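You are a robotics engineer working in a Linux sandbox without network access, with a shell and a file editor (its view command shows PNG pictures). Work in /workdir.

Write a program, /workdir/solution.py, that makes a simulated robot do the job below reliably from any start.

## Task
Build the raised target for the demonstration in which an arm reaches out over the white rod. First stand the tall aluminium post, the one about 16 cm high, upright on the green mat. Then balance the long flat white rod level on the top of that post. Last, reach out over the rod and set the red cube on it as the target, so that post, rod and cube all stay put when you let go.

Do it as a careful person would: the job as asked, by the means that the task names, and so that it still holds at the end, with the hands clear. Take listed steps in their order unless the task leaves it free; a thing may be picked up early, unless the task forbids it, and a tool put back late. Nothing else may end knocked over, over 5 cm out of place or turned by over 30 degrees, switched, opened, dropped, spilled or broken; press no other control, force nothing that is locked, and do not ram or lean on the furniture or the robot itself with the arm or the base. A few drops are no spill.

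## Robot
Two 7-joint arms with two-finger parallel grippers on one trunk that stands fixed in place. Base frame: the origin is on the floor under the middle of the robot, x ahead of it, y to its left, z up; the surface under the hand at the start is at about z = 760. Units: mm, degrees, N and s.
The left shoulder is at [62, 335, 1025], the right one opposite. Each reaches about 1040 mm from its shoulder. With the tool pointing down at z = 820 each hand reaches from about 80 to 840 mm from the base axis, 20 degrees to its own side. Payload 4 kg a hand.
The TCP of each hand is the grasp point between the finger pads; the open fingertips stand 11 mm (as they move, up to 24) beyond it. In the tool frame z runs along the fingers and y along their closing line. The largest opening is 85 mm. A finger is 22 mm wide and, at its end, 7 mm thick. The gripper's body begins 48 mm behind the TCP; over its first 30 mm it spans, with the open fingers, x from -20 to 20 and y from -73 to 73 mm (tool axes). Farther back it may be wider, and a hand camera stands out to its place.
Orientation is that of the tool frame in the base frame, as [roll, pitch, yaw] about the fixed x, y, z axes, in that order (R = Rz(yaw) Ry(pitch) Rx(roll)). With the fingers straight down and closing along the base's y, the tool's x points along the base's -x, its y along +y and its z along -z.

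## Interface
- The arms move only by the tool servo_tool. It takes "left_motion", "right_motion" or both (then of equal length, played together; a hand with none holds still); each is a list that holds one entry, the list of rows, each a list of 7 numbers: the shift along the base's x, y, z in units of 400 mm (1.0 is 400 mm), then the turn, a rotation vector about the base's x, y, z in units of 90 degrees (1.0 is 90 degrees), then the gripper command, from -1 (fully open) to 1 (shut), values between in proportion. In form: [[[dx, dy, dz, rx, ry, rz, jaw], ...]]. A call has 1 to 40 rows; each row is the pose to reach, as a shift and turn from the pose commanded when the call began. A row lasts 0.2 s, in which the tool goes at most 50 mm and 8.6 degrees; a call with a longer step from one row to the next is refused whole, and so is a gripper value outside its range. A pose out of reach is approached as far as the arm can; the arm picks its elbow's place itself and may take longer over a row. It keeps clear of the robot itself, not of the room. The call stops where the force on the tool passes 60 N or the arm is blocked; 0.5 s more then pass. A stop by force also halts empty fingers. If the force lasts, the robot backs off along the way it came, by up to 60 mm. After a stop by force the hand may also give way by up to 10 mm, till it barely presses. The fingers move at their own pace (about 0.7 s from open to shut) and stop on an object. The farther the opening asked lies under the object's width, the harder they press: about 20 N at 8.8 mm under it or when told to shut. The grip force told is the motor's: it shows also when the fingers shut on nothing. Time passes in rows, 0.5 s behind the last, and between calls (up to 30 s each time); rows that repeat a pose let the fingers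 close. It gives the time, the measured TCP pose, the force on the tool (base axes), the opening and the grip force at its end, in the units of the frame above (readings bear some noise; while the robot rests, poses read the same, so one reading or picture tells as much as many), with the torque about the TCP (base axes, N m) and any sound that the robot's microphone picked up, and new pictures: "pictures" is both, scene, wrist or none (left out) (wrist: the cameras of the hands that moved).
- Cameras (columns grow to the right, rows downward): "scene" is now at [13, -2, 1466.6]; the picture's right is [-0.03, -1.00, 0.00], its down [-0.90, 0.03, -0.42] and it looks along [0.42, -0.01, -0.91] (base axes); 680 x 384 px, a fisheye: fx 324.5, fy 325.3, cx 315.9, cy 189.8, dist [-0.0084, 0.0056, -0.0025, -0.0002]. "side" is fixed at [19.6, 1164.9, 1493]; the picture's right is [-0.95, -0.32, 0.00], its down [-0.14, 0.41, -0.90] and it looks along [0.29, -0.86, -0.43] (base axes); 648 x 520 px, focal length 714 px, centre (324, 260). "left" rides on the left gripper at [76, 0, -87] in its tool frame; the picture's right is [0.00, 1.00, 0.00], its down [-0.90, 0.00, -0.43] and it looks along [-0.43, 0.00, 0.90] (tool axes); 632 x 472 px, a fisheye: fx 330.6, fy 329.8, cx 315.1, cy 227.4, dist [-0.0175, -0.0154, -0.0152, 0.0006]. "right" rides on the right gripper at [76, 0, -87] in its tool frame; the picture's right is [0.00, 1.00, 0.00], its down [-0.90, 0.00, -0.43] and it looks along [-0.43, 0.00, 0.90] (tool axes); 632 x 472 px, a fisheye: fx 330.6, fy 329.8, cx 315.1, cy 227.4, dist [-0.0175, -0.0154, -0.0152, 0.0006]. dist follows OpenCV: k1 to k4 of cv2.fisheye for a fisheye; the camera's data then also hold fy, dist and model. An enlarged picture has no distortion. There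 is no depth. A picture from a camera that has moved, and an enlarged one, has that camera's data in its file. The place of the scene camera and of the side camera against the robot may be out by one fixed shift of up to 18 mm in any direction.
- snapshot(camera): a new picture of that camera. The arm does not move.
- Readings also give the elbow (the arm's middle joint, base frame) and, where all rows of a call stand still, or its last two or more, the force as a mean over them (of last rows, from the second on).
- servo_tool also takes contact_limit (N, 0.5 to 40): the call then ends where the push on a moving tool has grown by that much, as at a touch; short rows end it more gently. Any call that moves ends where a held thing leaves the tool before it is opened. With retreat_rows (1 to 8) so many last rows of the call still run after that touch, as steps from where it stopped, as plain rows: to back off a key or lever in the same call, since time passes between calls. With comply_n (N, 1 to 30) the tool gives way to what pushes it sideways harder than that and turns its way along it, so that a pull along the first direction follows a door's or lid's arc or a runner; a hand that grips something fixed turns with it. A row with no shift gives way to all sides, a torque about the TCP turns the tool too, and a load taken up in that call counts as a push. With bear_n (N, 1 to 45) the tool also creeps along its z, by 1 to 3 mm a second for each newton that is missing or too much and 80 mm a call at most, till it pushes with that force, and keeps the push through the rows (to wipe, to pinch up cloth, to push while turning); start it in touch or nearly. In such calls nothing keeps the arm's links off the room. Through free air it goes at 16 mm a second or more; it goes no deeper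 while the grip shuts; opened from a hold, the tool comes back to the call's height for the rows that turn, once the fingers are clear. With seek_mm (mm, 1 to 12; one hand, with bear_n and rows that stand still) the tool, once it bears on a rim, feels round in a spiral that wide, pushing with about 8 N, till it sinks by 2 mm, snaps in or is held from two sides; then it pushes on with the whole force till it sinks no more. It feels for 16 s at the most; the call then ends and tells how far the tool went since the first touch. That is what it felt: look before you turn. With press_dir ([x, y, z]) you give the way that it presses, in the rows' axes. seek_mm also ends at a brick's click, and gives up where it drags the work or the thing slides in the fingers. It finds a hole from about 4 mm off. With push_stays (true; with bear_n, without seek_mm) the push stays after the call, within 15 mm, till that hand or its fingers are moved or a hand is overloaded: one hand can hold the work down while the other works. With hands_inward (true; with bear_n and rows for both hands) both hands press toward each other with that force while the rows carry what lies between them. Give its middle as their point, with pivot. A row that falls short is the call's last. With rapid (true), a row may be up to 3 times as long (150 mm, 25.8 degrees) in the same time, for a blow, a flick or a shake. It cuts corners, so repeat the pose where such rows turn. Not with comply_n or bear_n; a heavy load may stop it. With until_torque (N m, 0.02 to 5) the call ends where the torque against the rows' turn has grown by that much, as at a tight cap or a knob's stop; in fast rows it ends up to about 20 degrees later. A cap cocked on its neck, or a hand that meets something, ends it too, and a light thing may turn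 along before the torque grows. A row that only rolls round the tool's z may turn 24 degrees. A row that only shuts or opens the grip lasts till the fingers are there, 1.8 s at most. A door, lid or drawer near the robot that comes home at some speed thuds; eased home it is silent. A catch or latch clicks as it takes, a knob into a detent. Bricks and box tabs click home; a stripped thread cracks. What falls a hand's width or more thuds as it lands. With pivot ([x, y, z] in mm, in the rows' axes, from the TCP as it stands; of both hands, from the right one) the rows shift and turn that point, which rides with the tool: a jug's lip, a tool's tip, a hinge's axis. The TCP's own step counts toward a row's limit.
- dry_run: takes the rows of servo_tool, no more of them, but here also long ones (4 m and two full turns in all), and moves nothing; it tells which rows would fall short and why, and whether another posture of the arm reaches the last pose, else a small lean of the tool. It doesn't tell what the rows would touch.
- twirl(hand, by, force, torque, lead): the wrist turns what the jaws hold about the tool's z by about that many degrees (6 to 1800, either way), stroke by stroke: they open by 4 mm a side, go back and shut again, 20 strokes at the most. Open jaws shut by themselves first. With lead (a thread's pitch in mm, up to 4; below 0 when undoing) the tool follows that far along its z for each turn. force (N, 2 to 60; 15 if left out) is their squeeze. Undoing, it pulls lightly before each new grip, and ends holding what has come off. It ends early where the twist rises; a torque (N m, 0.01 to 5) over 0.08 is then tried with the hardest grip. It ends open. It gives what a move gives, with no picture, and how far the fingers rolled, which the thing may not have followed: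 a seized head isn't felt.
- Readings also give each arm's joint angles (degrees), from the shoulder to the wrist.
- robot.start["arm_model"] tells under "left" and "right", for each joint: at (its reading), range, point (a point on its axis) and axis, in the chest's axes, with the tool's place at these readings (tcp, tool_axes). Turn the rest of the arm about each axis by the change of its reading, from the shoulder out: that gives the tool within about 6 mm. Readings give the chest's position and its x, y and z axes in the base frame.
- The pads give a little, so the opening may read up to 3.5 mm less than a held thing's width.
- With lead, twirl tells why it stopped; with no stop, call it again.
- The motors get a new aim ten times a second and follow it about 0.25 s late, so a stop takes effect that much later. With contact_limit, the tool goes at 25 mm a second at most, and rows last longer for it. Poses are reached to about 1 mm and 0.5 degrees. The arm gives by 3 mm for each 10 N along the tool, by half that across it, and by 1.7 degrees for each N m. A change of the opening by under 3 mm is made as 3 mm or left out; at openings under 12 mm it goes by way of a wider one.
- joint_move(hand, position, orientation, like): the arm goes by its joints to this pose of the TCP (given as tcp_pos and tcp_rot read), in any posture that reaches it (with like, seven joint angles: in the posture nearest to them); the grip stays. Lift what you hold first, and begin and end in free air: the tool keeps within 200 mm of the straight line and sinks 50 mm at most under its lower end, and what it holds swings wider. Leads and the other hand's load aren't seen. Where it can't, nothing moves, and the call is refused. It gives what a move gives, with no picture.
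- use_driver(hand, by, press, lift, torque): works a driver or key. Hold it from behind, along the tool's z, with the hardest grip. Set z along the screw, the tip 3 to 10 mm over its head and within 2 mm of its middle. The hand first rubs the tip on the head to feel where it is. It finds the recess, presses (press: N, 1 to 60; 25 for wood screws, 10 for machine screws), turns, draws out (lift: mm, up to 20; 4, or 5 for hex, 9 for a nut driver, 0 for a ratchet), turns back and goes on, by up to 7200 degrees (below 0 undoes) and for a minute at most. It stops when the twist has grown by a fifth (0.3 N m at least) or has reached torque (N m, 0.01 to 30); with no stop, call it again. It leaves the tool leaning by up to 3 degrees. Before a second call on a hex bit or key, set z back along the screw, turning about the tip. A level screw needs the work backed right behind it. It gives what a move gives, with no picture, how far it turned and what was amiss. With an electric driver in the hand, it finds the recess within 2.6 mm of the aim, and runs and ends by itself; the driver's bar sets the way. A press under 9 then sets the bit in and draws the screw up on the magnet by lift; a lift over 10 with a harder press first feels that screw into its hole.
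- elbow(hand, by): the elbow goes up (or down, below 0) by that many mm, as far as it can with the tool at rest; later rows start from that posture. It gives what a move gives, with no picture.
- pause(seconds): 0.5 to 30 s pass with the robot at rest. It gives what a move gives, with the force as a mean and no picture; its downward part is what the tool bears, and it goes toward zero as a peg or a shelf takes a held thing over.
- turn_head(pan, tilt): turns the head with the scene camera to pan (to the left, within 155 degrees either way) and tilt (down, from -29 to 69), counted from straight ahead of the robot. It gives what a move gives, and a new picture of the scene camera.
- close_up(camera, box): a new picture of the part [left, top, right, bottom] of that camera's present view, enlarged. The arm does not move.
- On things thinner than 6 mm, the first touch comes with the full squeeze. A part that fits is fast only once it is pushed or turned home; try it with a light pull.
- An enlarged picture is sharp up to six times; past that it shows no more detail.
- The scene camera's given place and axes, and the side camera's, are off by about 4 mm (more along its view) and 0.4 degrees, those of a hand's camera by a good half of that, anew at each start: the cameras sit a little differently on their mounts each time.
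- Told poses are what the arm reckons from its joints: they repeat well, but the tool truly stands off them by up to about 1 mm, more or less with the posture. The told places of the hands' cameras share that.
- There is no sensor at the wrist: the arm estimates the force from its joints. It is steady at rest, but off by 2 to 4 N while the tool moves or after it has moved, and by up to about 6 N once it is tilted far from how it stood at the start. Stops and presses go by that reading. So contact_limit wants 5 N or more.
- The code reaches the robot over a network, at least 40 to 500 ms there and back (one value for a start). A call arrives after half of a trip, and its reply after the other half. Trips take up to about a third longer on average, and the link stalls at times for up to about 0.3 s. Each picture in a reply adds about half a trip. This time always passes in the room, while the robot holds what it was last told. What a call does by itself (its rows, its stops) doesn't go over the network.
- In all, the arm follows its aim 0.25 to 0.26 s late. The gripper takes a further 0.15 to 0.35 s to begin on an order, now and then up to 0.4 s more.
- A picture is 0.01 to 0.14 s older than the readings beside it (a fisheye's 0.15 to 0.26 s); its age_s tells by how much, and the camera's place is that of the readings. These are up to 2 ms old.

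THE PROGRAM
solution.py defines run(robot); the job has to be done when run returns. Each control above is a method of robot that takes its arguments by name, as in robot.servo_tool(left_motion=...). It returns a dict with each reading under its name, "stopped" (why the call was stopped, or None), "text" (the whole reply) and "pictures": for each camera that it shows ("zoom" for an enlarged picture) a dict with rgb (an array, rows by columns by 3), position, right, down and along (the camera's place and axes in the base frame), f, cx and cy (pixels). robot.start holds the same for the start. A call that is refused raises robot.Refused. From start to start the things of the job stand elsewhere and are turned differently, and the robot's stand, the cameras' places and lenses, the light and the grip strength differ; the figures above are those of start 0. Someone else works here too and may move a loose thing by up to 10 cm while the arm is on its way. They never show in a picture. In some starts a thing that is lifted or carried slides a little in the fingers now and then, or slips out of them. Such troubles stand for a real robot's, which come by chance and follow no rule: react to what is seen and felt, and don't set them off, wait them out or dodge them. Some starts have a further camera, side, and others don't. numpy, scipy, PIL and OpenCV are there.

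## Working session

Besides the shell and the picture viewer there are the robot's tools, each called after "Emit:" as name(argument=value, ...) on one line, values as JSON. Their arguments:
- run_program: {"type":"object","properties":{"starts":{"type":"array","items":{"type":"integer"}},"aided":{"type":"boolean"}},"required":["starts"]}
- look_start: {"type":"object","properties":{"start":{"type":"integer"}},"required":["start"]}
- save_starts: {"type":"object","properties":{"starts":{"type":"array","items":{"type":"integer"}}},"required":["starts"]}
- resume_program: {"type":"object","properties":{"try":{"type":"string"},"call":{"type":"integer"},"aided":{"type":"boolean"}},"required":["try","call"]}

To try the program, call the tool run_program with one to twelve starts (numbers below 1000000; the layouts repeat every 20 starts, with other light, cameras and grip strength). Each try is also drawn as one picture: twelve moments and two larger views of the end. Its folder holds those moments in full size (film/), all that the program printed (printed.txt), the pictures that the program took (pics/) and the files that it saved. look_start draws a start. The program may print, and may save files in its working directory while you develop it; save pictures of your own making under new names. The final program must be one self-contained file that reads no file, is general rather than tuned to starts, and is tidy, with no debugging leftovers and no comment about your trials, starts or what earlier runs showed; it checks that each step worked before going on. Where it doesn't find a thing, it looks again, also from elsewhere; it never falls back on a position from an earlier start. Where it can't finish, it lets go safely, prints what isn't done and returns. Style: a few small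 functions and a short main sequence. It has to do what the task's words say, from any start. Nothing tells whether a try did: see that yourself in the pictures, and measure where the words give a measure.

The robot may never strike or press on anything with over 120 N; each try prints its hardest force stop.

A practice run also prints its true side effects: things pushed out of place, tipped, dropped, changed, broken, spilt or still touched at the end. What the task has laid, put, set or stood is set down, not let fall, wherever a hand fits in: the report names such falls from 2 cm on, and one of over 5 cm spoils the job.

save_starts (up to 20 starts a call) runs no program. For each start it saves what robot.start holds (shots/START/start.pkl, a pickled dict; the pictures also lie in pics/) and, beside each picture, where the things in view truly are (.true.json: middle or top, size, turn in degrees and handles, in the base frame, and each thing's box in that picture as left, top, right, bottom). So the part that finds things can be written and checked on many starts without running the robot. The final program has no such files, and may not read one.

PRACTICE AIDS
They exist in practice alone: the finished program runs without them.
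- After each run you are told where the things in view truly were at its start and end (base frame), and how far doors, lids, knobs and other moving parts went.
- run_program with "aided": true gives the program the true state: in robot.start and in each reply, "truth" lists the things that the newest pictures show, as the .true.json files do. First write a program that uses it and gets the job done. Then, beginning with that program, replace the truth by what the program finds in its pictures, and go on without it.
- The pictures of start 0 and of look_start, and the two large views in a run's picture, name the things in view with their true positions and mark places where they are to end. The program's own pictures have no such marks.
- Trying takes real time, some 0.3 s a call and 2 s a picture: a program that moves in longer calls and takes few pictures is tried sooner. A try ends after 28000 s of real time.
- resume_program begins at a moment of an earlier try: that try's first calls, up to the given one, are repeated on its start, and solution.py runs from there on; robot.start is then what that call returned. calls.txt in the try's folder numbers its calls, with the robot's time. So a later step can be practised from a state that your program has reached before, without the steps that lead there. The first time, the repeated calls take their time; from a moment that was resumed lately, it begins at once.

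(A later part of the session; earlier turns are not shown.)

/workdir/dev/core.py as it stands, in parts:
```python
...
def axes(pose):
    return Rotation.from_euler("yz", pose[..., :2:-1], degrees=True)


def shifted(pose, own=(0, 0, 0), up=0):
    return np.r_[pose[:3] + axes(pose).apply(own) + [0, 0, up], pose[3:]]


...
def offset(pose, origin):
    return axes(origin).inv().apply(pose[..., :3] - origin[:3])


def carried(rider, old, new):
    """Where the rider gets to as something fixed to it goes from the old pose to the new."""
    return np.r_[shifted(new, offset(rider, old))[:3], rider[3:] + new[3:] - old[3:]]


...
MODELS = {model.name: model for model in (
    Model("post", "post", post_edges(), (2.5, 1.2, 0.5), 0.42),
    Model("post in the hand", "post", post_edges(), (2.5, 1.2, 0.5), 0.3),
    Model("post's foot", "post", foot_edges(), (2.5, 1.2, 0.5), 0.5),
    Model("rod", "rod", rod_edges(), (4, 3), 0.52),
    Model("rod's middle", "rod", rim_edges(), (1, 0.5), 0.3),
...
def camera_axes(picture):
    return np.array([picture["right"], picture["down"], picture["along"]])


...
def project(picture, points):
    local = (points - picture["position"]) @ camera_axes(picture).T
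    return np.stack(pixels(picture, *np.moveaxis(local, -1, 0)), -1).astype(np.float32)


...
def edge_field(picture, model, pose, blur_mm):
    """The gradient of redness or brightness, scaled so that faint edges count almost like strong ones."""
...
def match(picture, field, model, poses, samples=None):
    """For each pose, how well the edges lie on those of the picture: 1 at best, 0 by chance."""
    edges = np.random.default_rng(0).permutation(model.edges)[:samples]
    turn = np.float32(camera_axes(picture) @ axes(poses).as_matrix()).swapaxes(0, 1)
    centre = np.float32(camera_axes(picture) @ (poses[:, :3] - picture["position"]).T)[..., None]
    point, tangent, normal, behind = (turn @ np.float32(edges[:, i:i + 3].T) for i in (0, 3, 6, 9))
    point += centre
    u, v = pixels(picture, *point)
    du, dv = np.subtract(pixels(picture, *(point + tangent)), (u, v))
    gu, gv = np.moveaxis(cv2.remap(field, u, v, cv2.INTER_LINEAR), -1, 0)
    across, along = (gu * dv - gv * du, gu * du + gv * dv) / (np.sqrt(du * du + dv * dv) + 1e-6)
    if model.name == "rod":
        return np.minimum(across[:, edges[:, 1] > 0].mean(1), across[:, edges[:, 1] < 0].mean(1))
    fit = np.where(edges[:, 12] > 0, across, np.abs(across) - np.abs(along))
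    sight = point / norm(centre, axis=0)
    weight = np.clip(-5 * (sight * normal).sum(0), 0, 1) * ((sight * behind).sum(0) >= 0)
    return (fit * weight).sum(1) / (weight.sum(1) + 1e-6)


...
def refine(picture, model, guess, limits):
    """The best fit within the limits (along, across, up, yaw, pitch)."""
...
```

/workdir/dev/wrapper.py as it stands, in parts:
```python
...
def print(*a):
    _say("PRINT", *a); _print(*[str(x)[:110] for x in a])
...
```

View /workdir/runs/025_start44/film.png

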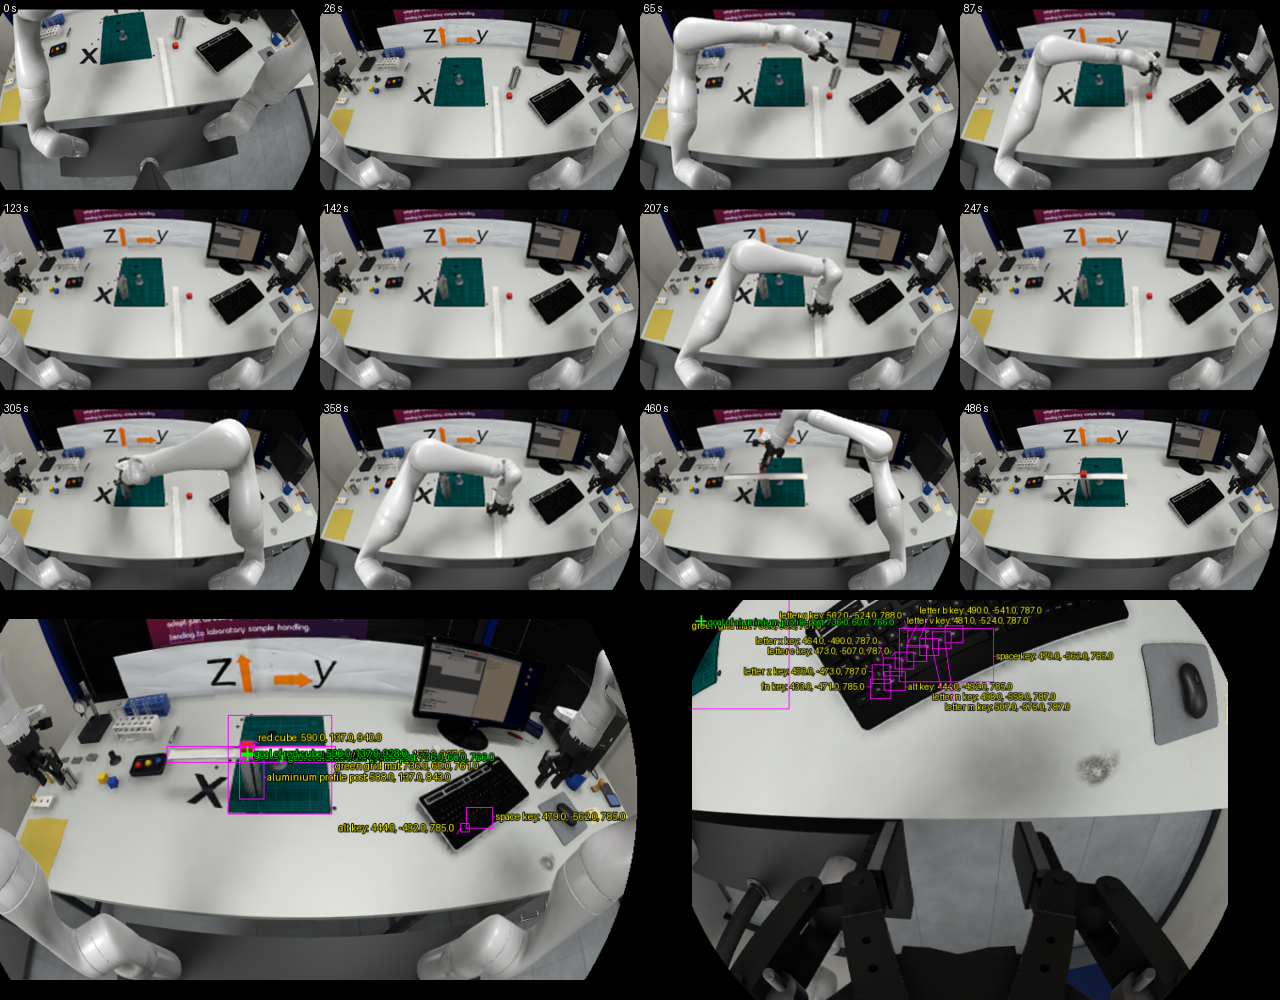

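View /workdir/runs/025_start40/film.png

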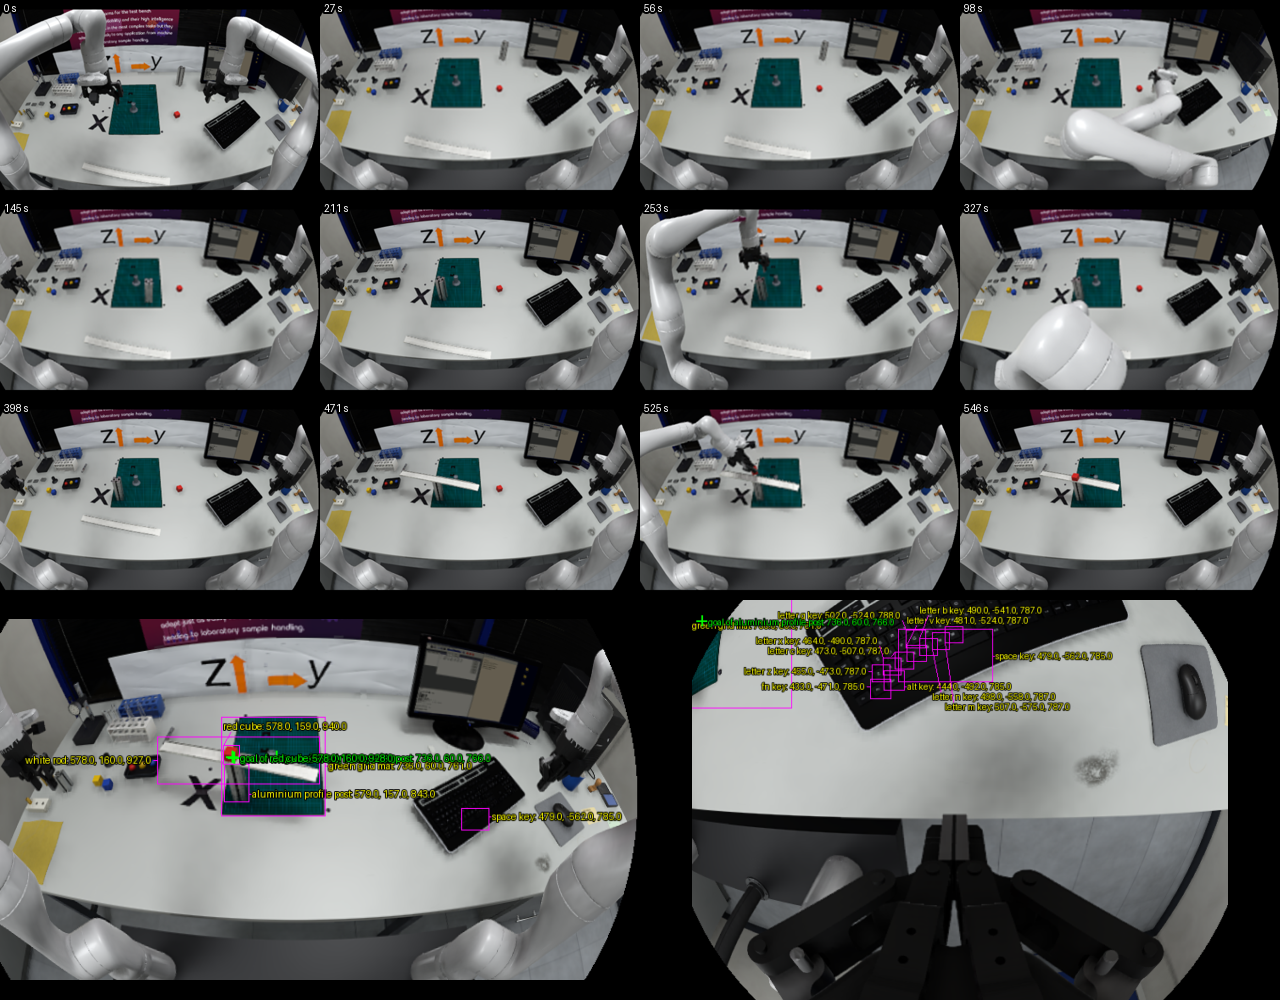

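```bash
cd /workdir; awk '{printf "%s:%s:%s ", $1,$2,substr($4,1,5)}' runs/025_start44/calls.txt | fold -w 220; ls runs/025_start44/pics | tr '\n' ' '
```

```text
1:4.7:servo 2:9.3:servo 3:12.3:joint 4:16.9:servo 5:21.5:servo 6:24.4:joint 7:26.1:turn_ 8:26.8:snaps 9:33.4:close 10:42.9:close 11:44.4:close 12:48.0:close 13:51.3:close 14:52.3:close 15:56.4:close 16:58.2:dry_r 17:64.8
:servo 18:66.1:servo 19:66.6:snaps 20:70.7:close 21:76.9:servo 22:77.4:snaps 23:81.5:servo 24:82.0:snaps 25:85.4:servo 26:87.3:servo 27:90.1:servo 28:92.2:servo 29:99.0:servo 30:99.5:snaps 31:101.9:servo 32:103.9:servo 3
3:108.9:servo 34:110.7:servo 35:112.9:servo 36:114.9:servo 37:119.0:servo 38:123.1:joint 39:124.6:turn_ 40:125.3:snaps 41:126.1:close 42:129.6:close 43:132.9:close 44:136.3:close 45:137.3:close 46:141.6:close 47:142.7:dr
y_r 48:148.7:servo 49:149.2:snaps 50:151.9:close 51:152.9:close 52:153.8:close 53:157.5:servo 54:157.9:snaps 55:161.2:servo 56:161.7:snaps 57:163.9:servo 58:165.1:servo 59:170.6:servo 60:171.8:servo 61:174.1:servo 62:175
.2:servo 63:179.0:servo 64:184.2:servo 65:188.8:servo 66:189.2:snaps 67:191.9:servo 68:193.1:servo 69:194.3:servo 70:198.9:servo 71:203.4:servo 72:206.8:servo 73:208.0:servo 74:210.7:servo 75:212.5:servo 76:214.9:servo 7
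7:217.5:servo 78:223.5:servo 79:225.3:joint 80:226.8:turn_ 81:227.5:snaps 82:234.8:close 83:246.9:close 84:251.2:close 85:254.3:close 86:258.8:close 87:260.3:dry_r 88:266.0:servo 89:267.2:servo 90:267.7:snaps 91:274.1:cl
ose 92:280.6:servo 93:281.1:snaps 94:285.2:servo 95:285.7:snaps 96:289.1:servo 97:290.4:servo 98:292.4:servo 99:293.6:servo 100:294.8:servo 101:295.3:snaps 102:297.4:servo 103:299.4:servo 104:305.4:servo 105:307.2:servo 
106:309.6:servo 107:311.6:servo 108:317.1:servo 109:318.6:joint 110:320.1:turn_ 111:320.8:snaps 112:321.6:close 113:324.9:close 114:325.9:close 115:326.9:close 116:329.8:close 117:333.2:close 118:334.1:close 119:337.9:cl
ose 120:339.5:dry_r 121:345.5:servo 122:346.0:snaps 123:348.8:close 124:349.7:close 125:350.6:close 126:354.3:servo 127:354.8:snaps 128:358.1:servo 129:358.6:snaps 130:360.8:servo 131:362.0:servo 132:367.4:servo 133:368.
6:servo 134:370.9:servo 135:372.1:servo 136:375.8:servo 137:381.0:servo 138:385.6:servo 139:386.1:snaps 140:389.6:servo 141:391.1:servo 142:396.2:servo 143:398.0:servo 144:400.4:servo 145:401.9:servo 146:406.5:servo 147:
409.6:joint 148:411.1:turn_ 149:411.8:snaps 150:412.6:close 151:416.4:close 152:417.4:close 153:418.5:close 154:419.7:close 155:424.0:close 156:425.2:dry_r 157:428.8:servo 158:430.6:servo 159:431.1:snaps 160:434.3:close 
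161:437.0:servo 162:437.4:snaps 163:441.2:servo 164:441.7:snaps 165:444.1:servo 166:445.8:servo 167:449.2:servo 168:455.4:servo 169:460.0:servo 170:461.2:servo 171:462.7:servo 172:467.8:servo 173:469.6:servo 174:471.8:se
rvo 175:473.2:servo 176:479.0:servo 177:482.4:joint 178:483.9:turn_ 179:484.7:snaps 180:485.4:close 000_left.json 000_left.png 000_right.json 000_right.png 000_scene.json 000_scene.png 000_side.json 000_side.png 010_scene.json 010_scene.png 011_scene.json 011_scene.png 012_zoom.json 012_zoom.png 014_zoom.json 014_zoom.png 016_zoom.json 016_zoom.png 017_zoom.json 017_zoom.png 019_zoom.json 019_zoom.png 020_zoom.json 020_zoom.png 021_zoom.json 021_zoom.png 027_left.json 027_left.png 028_zoom.json 028_zoom.png 032_left.json 032_left.png 034_left.json 034_left.png 043_left.json 043_left.png 055_scene.json 055_scene.png 056_scene.json 056_scene.png 057_zoom.json 057_zoom.png 058_zoom.json 058_zoom.png 059_zoom.json 059_zoom.png 061_zoom.json 061_zoom.png 062_zoom.json 062_zoom.png 063_zoom.json 063_zoom.png 067_left.json 067_left.png 069_zoom.json 069_zoom.png 070_zoom.json 070_zoom.png 071_zoom.json 071_zoom.png 074_left.json 074_left.png 076_left.json 076_left.png 088_left.json 088_left.png 105_scene.json 105_scene.png 106_scene.json 106_scene.png 107_zoom.json 107_zoom.png 108_zoom.json 108_zoom.png 110_zoom.json 110_zoom.png 111_zoom.json 111_zoom.png 112_zoom.json 112_zoom.png 117_right.json 117_right.png 118_zoom.json 118_zoom.png 121_right.json 121_right.png 123_right.json 123_right.png 130_right.json 130_right.png 140_scene.json 140_scene.png 141_scene.json 141_scene.png 142_zoom.json 142_zoom.png 143_zoom.json 143_zoom.png 144_zoom.json 144_zoom.png 145_zoom.json 145_zoom.png 146_zoom.json 146_zoom.png 147_zoom.json 147_zoom.png 148_zoom.json 148_zoom.png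 149_zoom.json 149_zoom.png 153_left.json 153_left.png 154_zoom.json 154_zoom.png 155_zoom.json 155_zoom.png 156_zoom.json 156_zoom.png 158_left.json 158_left.png 161_left.json 161_left.png 172_left.json 172_left.png 182_scene.json 182_scene.png 183_scene.json 183_scene.png 184_zoom.json 184_zoom.png 185_zoom.json 185_zoom.png 186_zoom.json 186_zoom.png 187_zoom.json 187_zoom.png 188_zoom.json 188_zoom.png 189_zoom.json 189_zoom.png 193_right.json 193_right.png 194_zoom.json 194_zoom.png 197_right.json 197_right.png 199_right.json 199_right.png 214_scene.json 214_scene.png 215_scene.json 215_scene.png 216_zoom.json 216_zoom.png 
```

```bash
cd /workdir; python - <<'E'
import cv2,numpy as np
d='runs/025_start44/pics/'
a=[cv2.imread(d+n+'.png') for n in ('088_left','172_left')]
top=np.hstack(a)
def crop(n):
    im=cv2.imread(d+n+'.png'); return cv2.resize(im[90:230,190:400],(421,280),interpolation=cv2.INTER_CUBIC)
bot=np.hstack([crop(n) for n in ('056_scene','106_scene','141_scene')]); bot=cv2.resize(bot,(top.shape[1],280))
cv2.imwrite('dev/a.png',np.vstack([top,bot]))
E
```

```text
(no output)
```

View /workdir/dev/a.png

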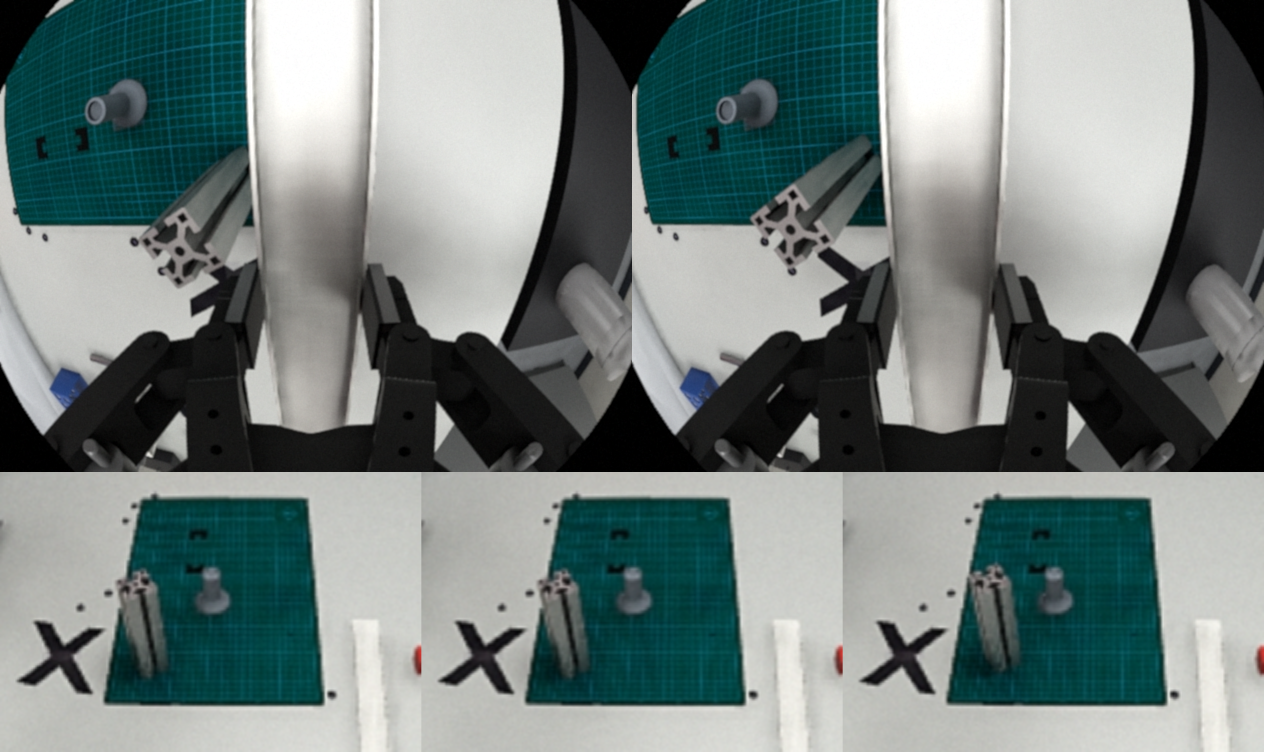

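```bash
cd /workdir; cat runs/025_start44/pics/088_left.json | head -c 700; echo; cat > dev/t16.py <<'E'
import sys,json,cv2,numpy as np
sys.path.insert(0,'/workdir/dev'); import core as C
np.set_printoptions(suppress=True,precision=2,linewidth=200)
def load(run,n):
    d=f'/workdir/runs/{run}/pics/{n}'
    p=json.load(open(d+'.json')); p={k:(np.array(v) if isinstance(v,list) else v) for k,v in p.items()}
    p['rgb']=cv2.imread(d+'.png')[...,::-1].copy(); return p
if __name__=='__main__':
  for n in ('088_left','172_left'):
    p=load('025_start44',n); p['rgb']=p['rgb'][:430]
    for yaw in range(0,90,15):
        f=C.refine(p,C.MODELS['post'],np.array([583,143,843,yaw,0.]),(20,20,8,9,0)); print(n,yaw,round(f.margin+0.42,2),f.pose)
E
python dev/t16.py
```

```text
{"position": [502.9, 61.8, 1077.8], "right": [-1.0, -0.0052, 0.0002], "down": [-0.0047, 0.9011, 0.4335], "along": [-0.0025, 0.4335, -0.9012], "f": 330.6, "cx": 315.1, "cy": 227.4, "fy": 329.8, "dist": [-0.0175, -0.0154, -0.0152, 0.0006], "model": "fisheye", "age_s": 0.227}
088_left 0 0.29 [584.36 145.74 845.38   8.98   0.  ]
088_left 15 0.43 [584.66 154.27 835.94  24.     0.  ]
088_left 30 0.58 [581.21 152.2  841.78  29.29   0.  ]
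088_left 45 0.42 [583.13 157.74 835.01  36.     0.  ]
088_left 60 0.37 [581.97 166.65 840.85  54.75   0.  ]
088_left 75 0.32 [586.49 144.22 838.69  78.44   0.  ]
172_left 0 0.3 [586.58 126.29 844.58   8.42   0.  ]
172_left 15 0.48 [590.21 136.53 845.01  24.     0.  ]
172_left 30 0.69 [589.76 138.94 842.93  30.83   0.  ]
172_left 45 0.53 [589.49 140.73 842.31  36.01   0.  ]
172_left 60 0.42 [588.59 147.08 839.    51.     0.  ]
172_left 75 0.34 [580.71 146.83 844.15  66.3    0.  ]
```

```bash
cd /workdir; python - <<'E'
import cv2,numpy as np,json
d='runs/025_start44/pics/'
ns=('032_left','034_left','043_left','130_right')
a=[cv2.imread(d+n+'.png') for n in ns]
for n in ns: print(n,{k:v for k,v in json.load(open(d+n+'.json')).items() if k in('position','along','right')})
cv2.imwrite('dev/a.png',np.vstack([np.hstack(a[:2]),np.hstack(a[2:])]))
E
```

```text
032_left {'position': [631.1, -209.4, 1038.5], 'right': [-0.8811, -0.4729, -0.0015], 'along': [0.2344, -0.434, -0.8699]}
034_left {'position': [654.7, -249.1, 1007.8], 'right': [-0.8856, -0.4646, 0.006], 'along': [0.2232, -0.4368, -0.8714]}
043_left {'position': [572.5, 162.0, 1090.5], 'right': [-0.8686, -0.4954, 0.003], 'along': [0.2412, -0.4283, -0.8709]}
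130_right {'position': [586.5, 139.3, 1095.4], 'right': [0.5021, -0.8647, 0.0079], 'along': [0.2237, 0.1211, -0.9671]}
```

View /workdir/dev/a.png

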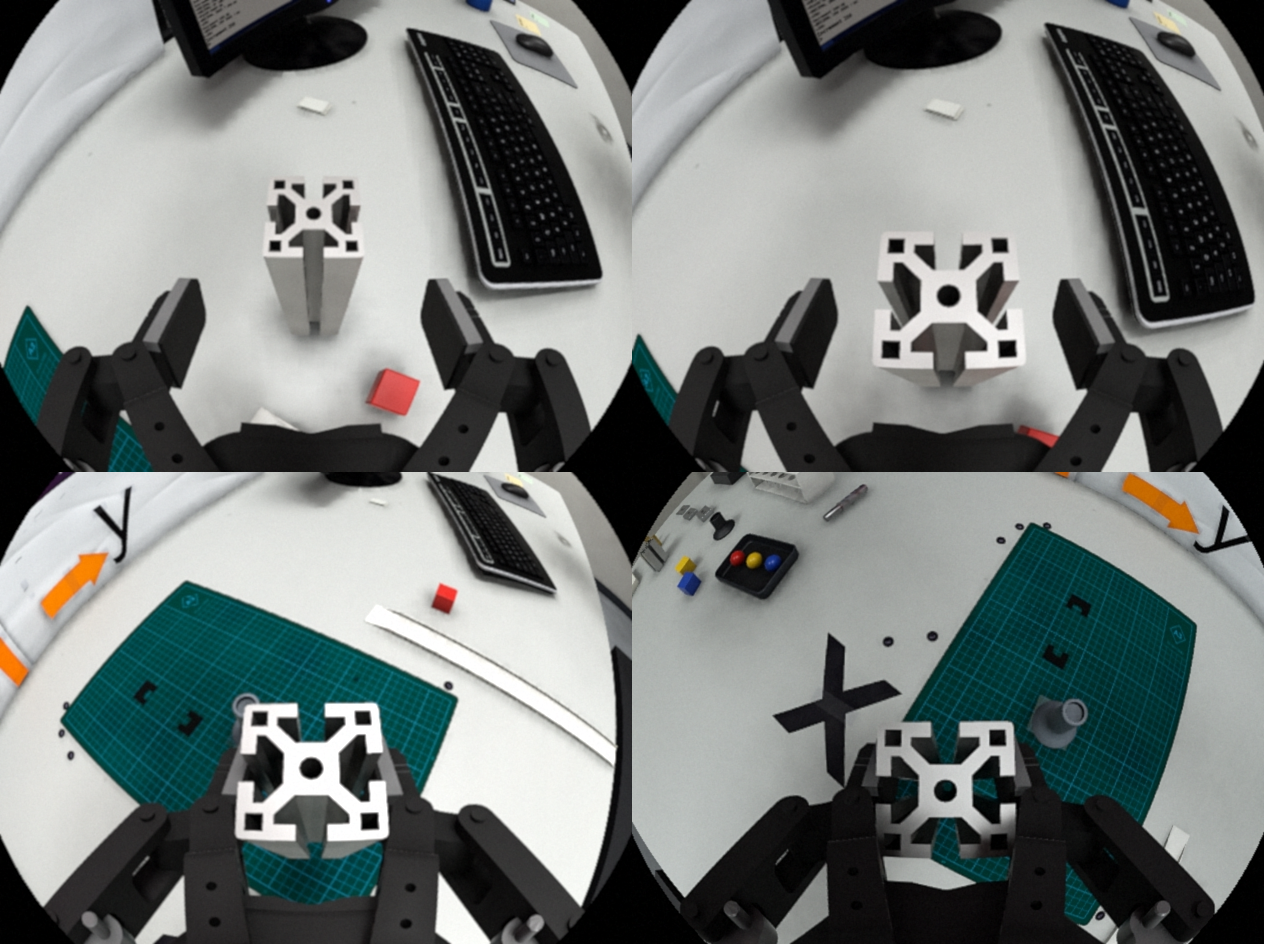

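```bash
cd /workdir; cat > dev/t17.py <<'E'
from t16 import *
from scipy.spatial.transform import Rotation
def handpose(p):
    # camera axes in the tool frame -> hand pose
    cam=np.array([[0,1,0],[-0.9,0,-0.43],[-0.43,0,0.9]]); cam/=np.linalg.norm(cam,axis=1)[:,None]
    R=C.camera_axes(p).T@cam
    tcp=p['position']-R@[76,0,-87]; m=R@np.diag([1,-1,-1])
    yaw,pitch=np.degrees(np.arctan2([-m[0,1],-m[2,0]],[m[1,1],m[2,2]])); return np.r_[tcp,yaw,pitch]
if __name__=='__main__':
  p0=load('025_start44','034_left'); h0=handpose(p0); p0['rgb']=p0['rgb'][:425]
  f=C.refine(p0,C.MODELS['post in the hand'],np.array([666,-275,840,-62,0.]),(7,7,7,6,0)); print(h0,f, C.offset(f.pose,h0))
  p=load('025_start44','043_left'); h=handpose(p); p['rgb']=p['rgb'][:425]
  held=C.carried(np.array([666,-275,840,h0[3],0.]),h0,h); print(h,held)
  for i in range(8):
    f=C.refine(p,C.MODELS['post in the hand'],C.shifted(held,up=-7),(16,4,9,3,18)); print(round(f.margin+.3,2),f.pose,C.offset(f.pose,held),'top',C.offset(C.shifted(f.pose,(0,0,80)),held))
E
cd dev; python t17.py
```

```text
[ 666.87 -273.77  895.6   -62.32  -54.91] Fit(margin=np.float32(0.46894884), pose=array([ 666.86, -274.03,  839.98,  -61.87,    0.  ])) [-45.39  -0.14 -32.16]
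[585.89 137.82 978.33 -60.3  -54.98] [585.09 136.51 922.73 -60.3   -0.06]
0.77 [590.94 131.66 922.1  -59.82  -5.31] [ 7.1   2.68 -0.64] top [-0.21  2.61 79.03]
0.77 [590.96 131.69 922.05 -59.76  -5.3 ] [ 7.09  2.71 -0.69] top [-0.21  2.64 78.98]
0.78 [590.9  131.81 922.23 -59.77  -5.23] [ 6.95  2.72 -0.5 ] top [-0.25  2.65 79.17]
0.77 [590.98 131.68 922.08 -59.82  -5.3 ] [ 7.1   2.72 -0.65] top [-0.2   2.66 79.01]
0.77 [590.96 131.7  922.08 -59.79  -5.28] [ 7.09  2.71 -0.66] top [-0.19  2.65 79.01]
0.77 [590.97 131.66 922.04 -59.84  -5.32] [ 7.13  2.7  -0.7 ] top [-0.2   2.64 78.97]
0.78 [590.96 131.71 922.07 -59.81  -5.28] [ 7.07  2.72 -0.67] top [-0.21  2.65 79.  ]
0.77 [590.94 131.72 922.11 -59.79  -5.29] [ 7.05  2.7  -0.63] top [-0.23  2.64 79.04]
```

```bash
cd /workdir/dev; cat > t18.py <<'E'
from t17 import *
p0=load('025_start44','034_left'); h0=handpose(p0); p0['rgb']=p0['rgb'][:425]
p=load('025_start44','043_left'); h=handpose(p); p['rgb']=p['rgb'][:425]
held=C.carried(np.array([666,-275,840,h0[3],0.]),h0,h)
M=C.MODELS['post in the hand']; ims=[]
for pic,g0 in ((p,held),(p0,np.array([666,-275,840,h0[3],0.]))):
  row=[]
  for pitch in (-8,-6,-5,-4,-3,-2,-1,0,1,2,4):
    top=C.shifted(g0,(0,0,80)); top[4]=pitch; g=C.shifted(top,(0,0,-80))
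    f=C.refine(pic,M,g,(4,4,4,3,0)); print(pitch,round(f.margin+.3,3),end=' | ')
    if pitch in(-5,0):
        im=cv2.resize(pic['rgb'][...,::-1],None,fx=3,fy=3,interpolation=cv2.INTER_CUBIC)
        pts=f.pose[:3]+C.axes(f.pose).apply(M.edges[:,:3]); nrm=C.axes(f.pose).apply(M.edges[:,6:9])
        vis=((pts-pic['position'])*nrm).sum(1)<0
        for u,v in C.project(pic,pts[vis]): cv2.circle(im,(int(3*u+1),int(3*v+1)),1,(0,0,255),-1)
        row.append(im[660:1260,650:1250])
  print(); ims.append(np.hstack(row))
cv2.imwrite('a.png',np.vstack(ims))
E
python t18.py
```

```text
-8 0.743 | -6 0.77 | -5 0.772 | -4 0.698 | -3 0.662 | -2 0.641 | -1 0.693 | 0 0.736 | 1 0.624 | 2 0.531 | 4 0.41 | 
-8 0.743 | -6 0.768 | -5 0.777 | -4 0.695 | -3 0.692 | -2 0.691 | -1 0.711 | 0 0.769 | 1 0.647 | 2 0.552 | 4 0.448 | 
```

View /workdir/dev/a.png

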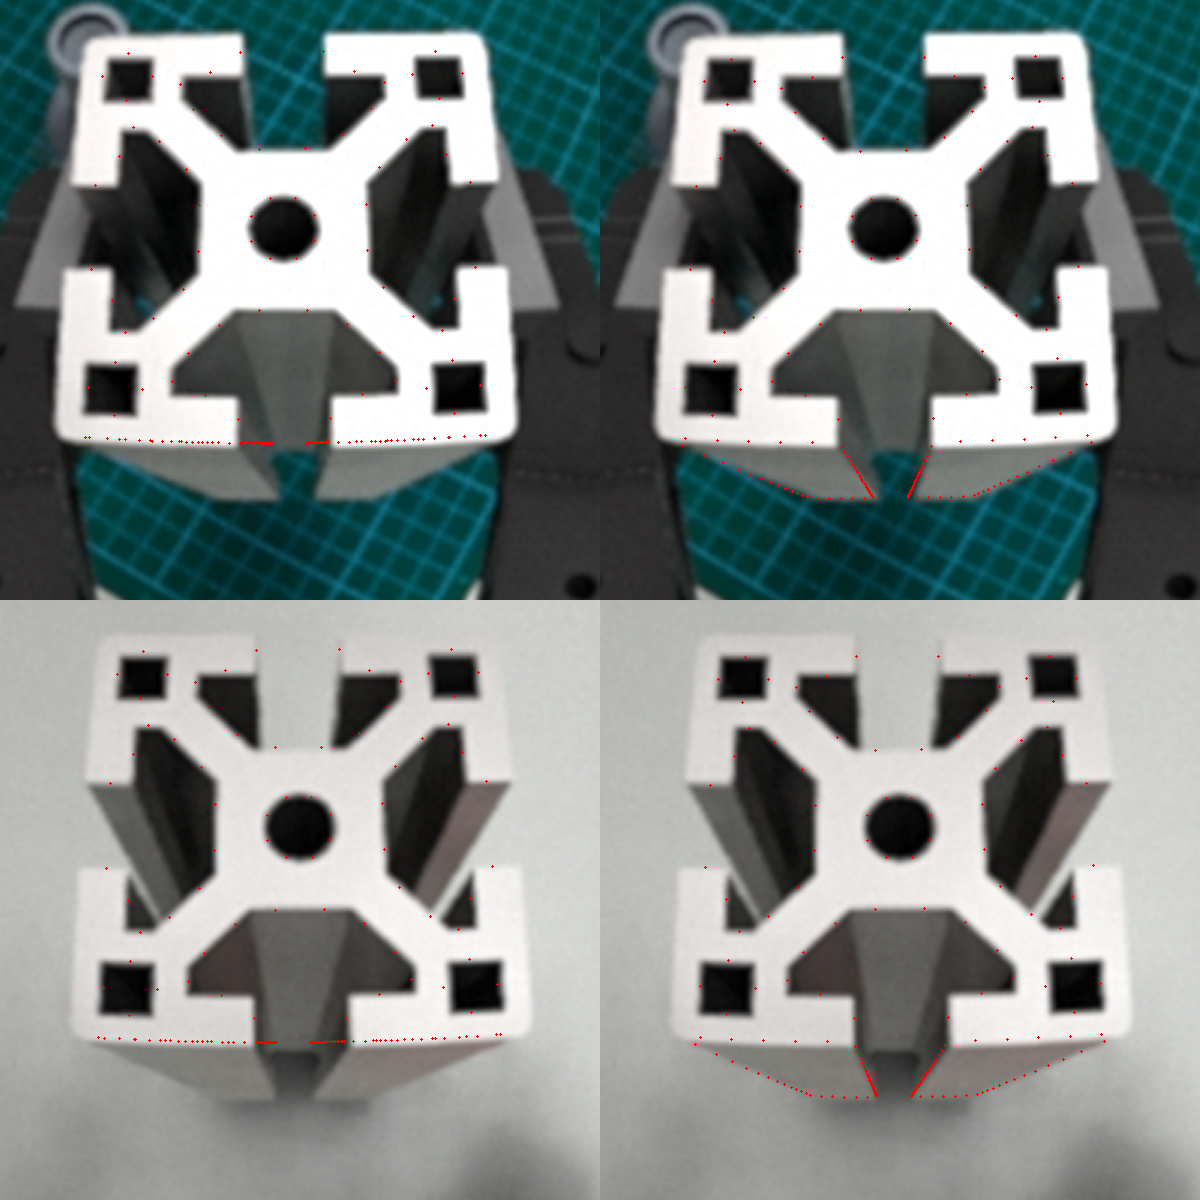

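```bash
cd /workdir/dev; cat > t19.py <<'E'
import sys,glob,pickle,cv2,numpy as np
sys.path.insert(0,'/workdir/dev'); import core as C
from t17 import handpose
np.set_printoptions(suppress=True,precision=1,linewidth=200)
out=[]
for f in sorted(glob.glob('/workdir/runs/*/log.pkl')):
    L=pickle.load(open(f,'rb')); last=None
    for e in L:
        if e['cam'] not in('left','right') or 'zoom' in e['tag'] or 'post' not in e.get('truth',{}): continue
        cam=e['cam']; tcp=np.array(e[cam+'_tcp_pos']); t=e['truth']['post']
        if np.linalg.norm(tcp-t[:3])>90: continue
        if e[cam+'_gripper_width']>60: last=e; continue
        if last is None or t[2]<870: continue
        out.append((f.split('/')[-2],last,e)); last=None
pickle.dump(out,open('heldset.pkl','wb')); print(len(out))
for n,a,b in out:
    cam=b['cam']; ha,hb=handpose(a['pic']),handpose(b['pic'])
    print(n,cam,'lean %.0f'%-hb[4],'tilt',a['truth']['post'][4],b['truth']['post'][4],'shift in hand',C.offset(b['truth']['post'],hb)-C.offset(a['truth']['post'],ha))
E
python t19.py
```

```text
Traceback (most recent call last):
  File "/workdir/dev/t19.py", line 10, in <module>
    cam=e['cam']; tcp=np.array(e[cam+'_tcp_pos']); t=e['truth']['post']
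                               ~^^^^^^^^^^^^^^^^
KeyError: 'right_tcp_pos'
```

```bash
cd /workdir/dev; cat > t19.py <<'E'
import sys,glob,pickle,cv2,numpy as np
sys.path.insert(0,'/workdir/dev'); import core as C
from t17 import handpose
np.set_printoptions(suppress=True,precision=1,linewidth=200)
out=[]; seen=set()
for f in sorted(glob.glob('/workdir/runs/*/log.pkl')):
    L=pickle.load(open(f,'rb')); last=None
    for e in L:
        if e['cam'] not in('left','right') or 'zoom' in e['tag'] or 'post' not in e.get('truth',{}): continue
        for k in('position','right','down','along'): e['pic'][k]=np.array(e['pic'][k])
        h=handpose(e['pic']); t=e['truth']['post']
        if np.linalg.norm(h[:3]-t[:3])>90: continue
        if t[2]<860: last=e; continue
        if last is None: continue
        key=(f.split('_')[-1],tuple((h[:3]/3).round()))
        if key not in seen: out.append((f.split('/')[-2],last,e)); seen.add(key)
        last=None
pickle.dump(out,open('heldset.pkl','wb')); print(len(out))
for n,a,b in out:
    cam=b['cam']; ha,hb=handpose(a['pic']),handpose(b['pic'])
    print(n,cam[0],'lean %.0f'%-hb[4],'tilt',a['truth']['post'][4],b['truth']['post'][4],'shift',C.offset(b['truth']['post'],hb)-C.offset(a['truth']['post'],ha))
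E
python t19.py
```

```text
40
005_start5 r lean 40 tilt 0.0 1.0 shift [ -8.1  -1.5 -10.3]
005_start6 r lean 85 tilt 0.0 1.0 shift [ 0.2  1.7 -0.1]
006_start11 l lean 40 tilt 0.0 1.0 shift [-0.2 -2.1  0.4]
006_start12 r lean 20 tilt 0.0 1.0 shift [-0.5  2.6 -0.6]
006_start13 l lean 70 tilt 0.0 0.0 shift [-0.4  0.2  0.3]
006_start13 l lean -0 tilt 0.0 0.0 shift [0.3 0.3 0.2]
006_start6 r lean 85 tilt 0.0 1.0 shift [-0.2 -0.4 -0.3]
006_start6 l lean 20 tilt 0.0 1.0 shift [-0.7  1.1  0.6]
006_start6 r lean 70 tilt 90.0 0.0 shift [ 2.2  0.9 -0.6]
006_start8 r lean 70 tilt 0.0 0.0 shift [ 0.3 -1.1 -0.4]
006_start8 r lean 40 tilt 0.0 0.0 shift [ 0.6 -3.2 -0.1]
006_start9 r lean 20 tilt 0.0 1.0 shift [-1.4 -0.4 -0. ]
006_start9 l lean 0 tilt 0.0 0.0 shift [-1.1  1.4  0.3]
007_start0 r lean 70 tilt 0.0 1.0 shift [-4.1  1.5 -0.7]
007_start10 l lean 85 tilt 0.0 3.0 shift [-0.9  0.7 -2.2]
007_start14 l lean 41 tilt 0.0 0.0 shift [-0.1 -0.1  0. ]
007_start14 l lean -0 tilt 0.0 0.0 shift [-0.6  0.2 -0.2]
007_start14 l lean -0 tilt 0.0 0.0 shift [0.5 0.6 0.1]
007_start15 l lean 55 tilt 0.0 1.0 shift [0.9 1.3 0. ]
009_start17 r lean 85 tilt 0.0 0.0 shift [ 0.1 -0.2  1. ]
009_start18 l lean 40 tilt 0.0 0.0 shift [ 0.1 -0.7  0.2]
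010_start16 r lean 70 tilt 0.0 1.0 shift [-1.1  1.3 -1.3]
011_start14 r lean -45 tilt 90.0 180.0 shift [-1.   0.5  0.3]
013_start15 l lean 85 tilt 90.0 0.0 shift [-1.6  0.2 54.8]
013_start17 l lean 85 tilt 90.0 0.0 shift [-1.4 -0.4 55.6]
014_start14 l lean 70 tilt 90.0 0.0 shift [-6.8  0.3 50.9]
015_start7 l lean 95 tilt 90.0 0.0 shift [-4.2 -0.2 56. ]
017_start10 l lean 85 tilt 0.0 16.0 shift [ -3.2   1.2 -12.8]
018_start10 l lean 85 tilt 0.0 2.0 shift [-1.3  0.6 -0.5]
019_start16 l lean 1 tilt 0.0 0.0 shift [-1.1 -1.   0.8]
019_start19 r lean 86 tilt 0.0 0.0 shift [ 0.3 -1.1 -0.5]
019_start30 l lean 70 tilt 0.0 1.0 shift [0.5 1.  0.3]
019_start7 l lean 70 tilt 0.0 0.0 shift [ 0.2 -0.6  0.3]
022_start30 l lean 40 tilt 0.0 0.0 shift [1.  2.  0.6]
023_start23 r lean 40 tilt 0.0 0.0 shift [-0.4 -0.7  0.1]
023_start24 l lean 40 tilt 0.0 1.0 shift [-0.3  2.3  0. ]
023_start26 r lean 85 tilt 0.0 0.0 shift [ 0.6  1.3 -0.1]
023_start28 r lean 70 tilt 0.0 1.0 shift [ 0.5 -0.4  0.7]
023_start31 r lean 70 tilt 90.0 0.0 shift [-0.8 -0.4 -1. ]
023_start33 l lean 70 tilt 0.0 0.0 shift [-1.4 -1.9 -0.5]
```

```bash
cd /workdir/dev; cat > t20.py <<'E'
import sys,pickle,cv2,numpy as np,inspect
sys.path.insert(0,'/workdir/dev'); import core as C
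from t17 import handpose,load
np.set_printoptions(suppress=True,precision=1,linewidth=200)
src=inspect.getsource(C.match).replace("(weight.sum(1) + 1e-6)","(weight.sum(1) + KK)")
exec(src,C.__dict__)
def cases():
    for n,a,b in pickle.load(open('heldset.pkl','rb')):
        p=dict(b['pic']); p['rgb']=cv2.imdecode(p['rgb'],1); t=b['truth']['post']
        if t[4]>100: continue
        yield n,p,t
    p=load('025_start44','043_left'); yield '025_start44',p,np.array([585.1,136.5,922.7,0,0])
    p=load('025_start44','130_right'); h=handpose(p); yield '025_start44b',p,np.r_[h[:2],h[2]-50.6,0,0]
if __name__=='__main__':
  M=C.MODELS['post in the hand']
  for n,p,t in cases():
    h=handpose(p); p['rgb']=p['rgb'][:int(C.project(p,C.shifted(h,(18,0,48))[:3])[1])]
    g=np.r_[t[:3],h[3],0]; s=f'{n[:12]:12} lean {-h[4]:3.0f} tilt {t[4]:2.0f} |'
    for K in (1e-6,40,100,400):
        C.KK=K; f=C.refine(p,M,C.shifted(g,up=-7),(16,4,9,3,18)); C.KK=1e-6
        m=C.match(p,C.edge_field(p,M,f.pose,.5),M,f.pose[None])[0]
        s+=' %5.1f %5.1f %.2f |'%(f.pose[4],C.offset(f.pose,g)[0],m)
    print(s)
E
time python t20.py
```

```text
005_start5   lean  40 tilt  1 |  -0.5  -0.6 0.90 |  -0.6  -0.4 0.90 |  -0.3  -0.8 0.90 |  -1.1   0.4 0.90 |
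005_start6   lean  85 tilt  1 |  -0.7  -0.9 0.43 |  -0.7  -1.0 0.43 |  -2.9  -0.8 0.36 |  -7.7   7.1 0.34 |
006_start11  lean  40 tilt  1 |   1.2  -1.4 0.83 |   1.0  -1.1 0.83 |   0.7  -0.6 0.83 |  -0.9   1.5 0.83 |
006_start12  lean  20 tilt  1 |   0.5   0.3 0.50 |   0.4   0.3 0.50 |   0.4   0.3 0.50 |   0.3   0.3 0.50 |
006_start13  lean  70 tilt  0 |  -0.4   1.3 0.53 |  -0.4   1.4 0.53 |  -0.3   1.3 0.53 |  -0.4   1.5 0.53 |
006_start13  lean  -0 tilt  0 |   0.0   0.6 0.65 |   0.0   0.5 0.65 |   0.0   0.6 0.65 |  -0.0   0.4 0.65 |
006_start6   lean  85 tilt  1 |  -0.1  -2.8 0.45 |  -0.2  -2.6 0.45 |  -0.2  -2.7 0.45 |  -0.4  -2.5 0.45 |
006_start6   lean  20 tilt  1 |  -0.3   1.3 0.74 |  -0.4   1.3 0.74 |  -0.4   1.3 0.74 |  -0.5   1.3 0.73 |
006_start6   lean  70 tilt  0 |  -0.2  -2.6 0.52 |  -0.5  -2.3 0.52 |  -0.1  -2.8 0.52 |  -0.2  -2.7 0.52 |
006_start8   lean  70 tilt  0 |  -0.2   3.5 0.57 |  -0.0   3.2 0.57 |  -0.1   3.1 0.57 |  -0.1   3.4 0.57 |
006_start8   lean  40 tilt  0 |  -0.8   2.4 0.82 |  -0.7   2.2 0.82 |  -0.4   1.9 0.82 |  -0.7   2.2 0.82 |
006_start9   lean  20 tilt  1 |  -0.1  -1.6 0.60 |  -0.2  -1.5 0.60 |  -0.2  -1.5 0.60 |  -0.8  -0.6 0.58 |
006_start9   lean   0 tilt  0 |  -0.1   1.9 0.74 |  -0.1   1.9 0.74 |  -0.1   1.9 0.74 |  -0.1   1.9 0.74 |
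007_start0   lean  70 tilt  1 |  -0.7   1.0 0.62 |  -0.8   1.2 0.62 |  -0.6   1.0 0.62 |  -0.6   0.9 0.62 |
007_start10  lean  85 tilt  3 |  -3.7  -0.1 0.48 |  -3.7   0.1 0.48 |  -3.8   0.0 0.48 |  -4.0   0.6 0.47 |
007_start14  lean  41 tilt  0 |   0.5  -2.3 0.86 |  -0.3  -1.2 0.86 |  -0.3  -1.2 0.86 |  -0.1  -1.5 0.86 |
007_start14  lean  -0 tilt  0 |  -0.4  -0.1 0.53 |  -0.4  -0.2 0.53 |  -0.4  -0.2 0.53 |  -0.4  -0.2 0.53 |
007_start14  lean  -0 tilt  0 |  -0.5  -0.6 0.60 |  -0.5  -0.6 0.60 |  -0.5  -0.6 0.60 |  -0.5  -0.6 0.60 |
007_start15  lean  55 tilt  1 |  -0.4   2.6 0.73 |  -0.3   2.6 0.73 |  -0.2   2.6 0.73 |  -0.2   2.6 0.72 |
009_start17  lean  85 tilt  0 |  -0.6   1.7 0.47 |  -0.5   1.5 0.47 |  -0.5   1.6 0.47 |  -0.6   1.7 0.47 |
009_start18  lean  40 tilt  0 |   0.0   1.1 0.88 |  -0.6   1.9 0.88 |  -0.3   1.5 0.88 |  -0.8   2.1 0.88 |
010_start16  lean  70 tilt  1 |  -1.4  -0.1 0.49 |  -1.4  -0.1 0.49 |  -1.4  -0.1 0.49 |  -1.3  -0.1 0.49 |
013_start15  lean  85 tilt  0 |  -0.6   2.4 0.44 |  -0.6   2.5 0.44 |  -0.9   2.9 0.43 |  -0.8   2.7 0.43 |
013_start17  lean  85 tilt  0 |  -0.7   2.4 0.44 |  -0.6   2.4 0.44 |  -0.6   2.3 0.44 |  -0.6   2.4 0.44 |
014_start14  lean  70 tilt  0 |   0.2  -2.6 0.49 |   0.2  -2.5 0.49 |   0.2  -2.5 0.49 |   0.1  -2.5 0.49 |
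015_start7   lean  95 tilt  0 |  -0.8   1.4 0.32 |  -1.9   4.1 0.33 |  -2.0   4.1 0.33 |  -2.0   4.2 0.33 |
017_start10  lean  85 tilt 16 | -16.9  -0.6 0.44 | -16.8  -0.8 0.44 | -16.7  -0.7 0.44 | -16.8  -0.7 0.44 |
018_start10  lean  85 tilt  2 |  -2.0  -1.1 0.42 |  -2.0  -1.0 0.42 |  -2.1  -0.9 0.42 |  -2.0  -1.1 0.42 |
019_start16  lean   1 tilt  0 |  -1.7   1.6 0.45 |  -1.6   1.5 0.45 |  -1.6   1.6 0.44 |  -1.7   1.5 0.44 |
019_start19  lean  86 tilt  0 |  -0.5  -0.9 0.40 |  -0.5  -1.0 0.40 |  -0.5  -1.0 0.40 |  -0.5  -1.0 0.40 |
019_start30  lean  70 tilt  1 |  -0.8   0.3 0.43 |  -0.9   0.3 0.43 |  -0.8   0.3 0.43 |  -0.8   0.2 0.43 |
019_start7   lean  70 tilt  0 |  -0.4  -1.3 0.45 |  -0.4  -1.3 0.45 |  -0.3  -1.4 0.45 |  -0.3  -1.4 0.45 |
022_start30  lean  40 tilt  0 |   1.0  -0.6 0.86 |   0.9  -0.5 0.86 |   0.2   0.4 0.86 |   0.4   0.2 0.86 |
023_start23  lean  40 tilt  0 |   0.3  -0.3 0.67 |  -0.1   0.3 0.67 |   0.8  -1.0 0.67 |   1.0  -1.2 0.67 |
023_start24  lean  40 tilt  1 |   1.0  -1.4 0.86 |   1.6  -2.2 0.86 |   1.5  -2.0 0.86 |   1.3  -1.8 0.86 |
023_start26  lean  85 tilt  0 |  -0.3  -0.6 0.40 |  -0.2  -0.7 0.40 |  -0.2  -0.6 0.40 |  -0.3  -0.5 0.40 |
023_start28  lean  70 tilt  1 |  -0.0   3.0 0.45 |  -0.2   3.3 0.45 |  -0.4   3.6 0.45 |  -0.3   3.4 0.45 |
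023_start31  lean  70 tilt  0 |  -0.2   5.7 0.52 |  -0.2   5.6 0.52 |  -0.1   5.6 0.52 |  -0.2   5.7 0.52 |
023_start33  lean  70 tilt  0 |  -0.4   0.9 0.46 |  -0.4   0.8 0.46 |  -0.4   0.8 0.46 |  -0.4   0.8 0.46 |
025_start44  lean  55 tilt  0 |  -5.3   7.1 0.78 |   0.0  -0.7 0.73 |   0.1  -0.7 0.73 |   0.2  -0.7 0.72 |
025_start44b lean  40 tilt  0 |   0.7  -1.0 0.87 |   0.8  -1.3 0.87 |   0.4  -0.7 0.87 |   0.4  -0.7 0.87 |
real	2m16.565s
user	2m44.212s
sys	0m45.583s
```

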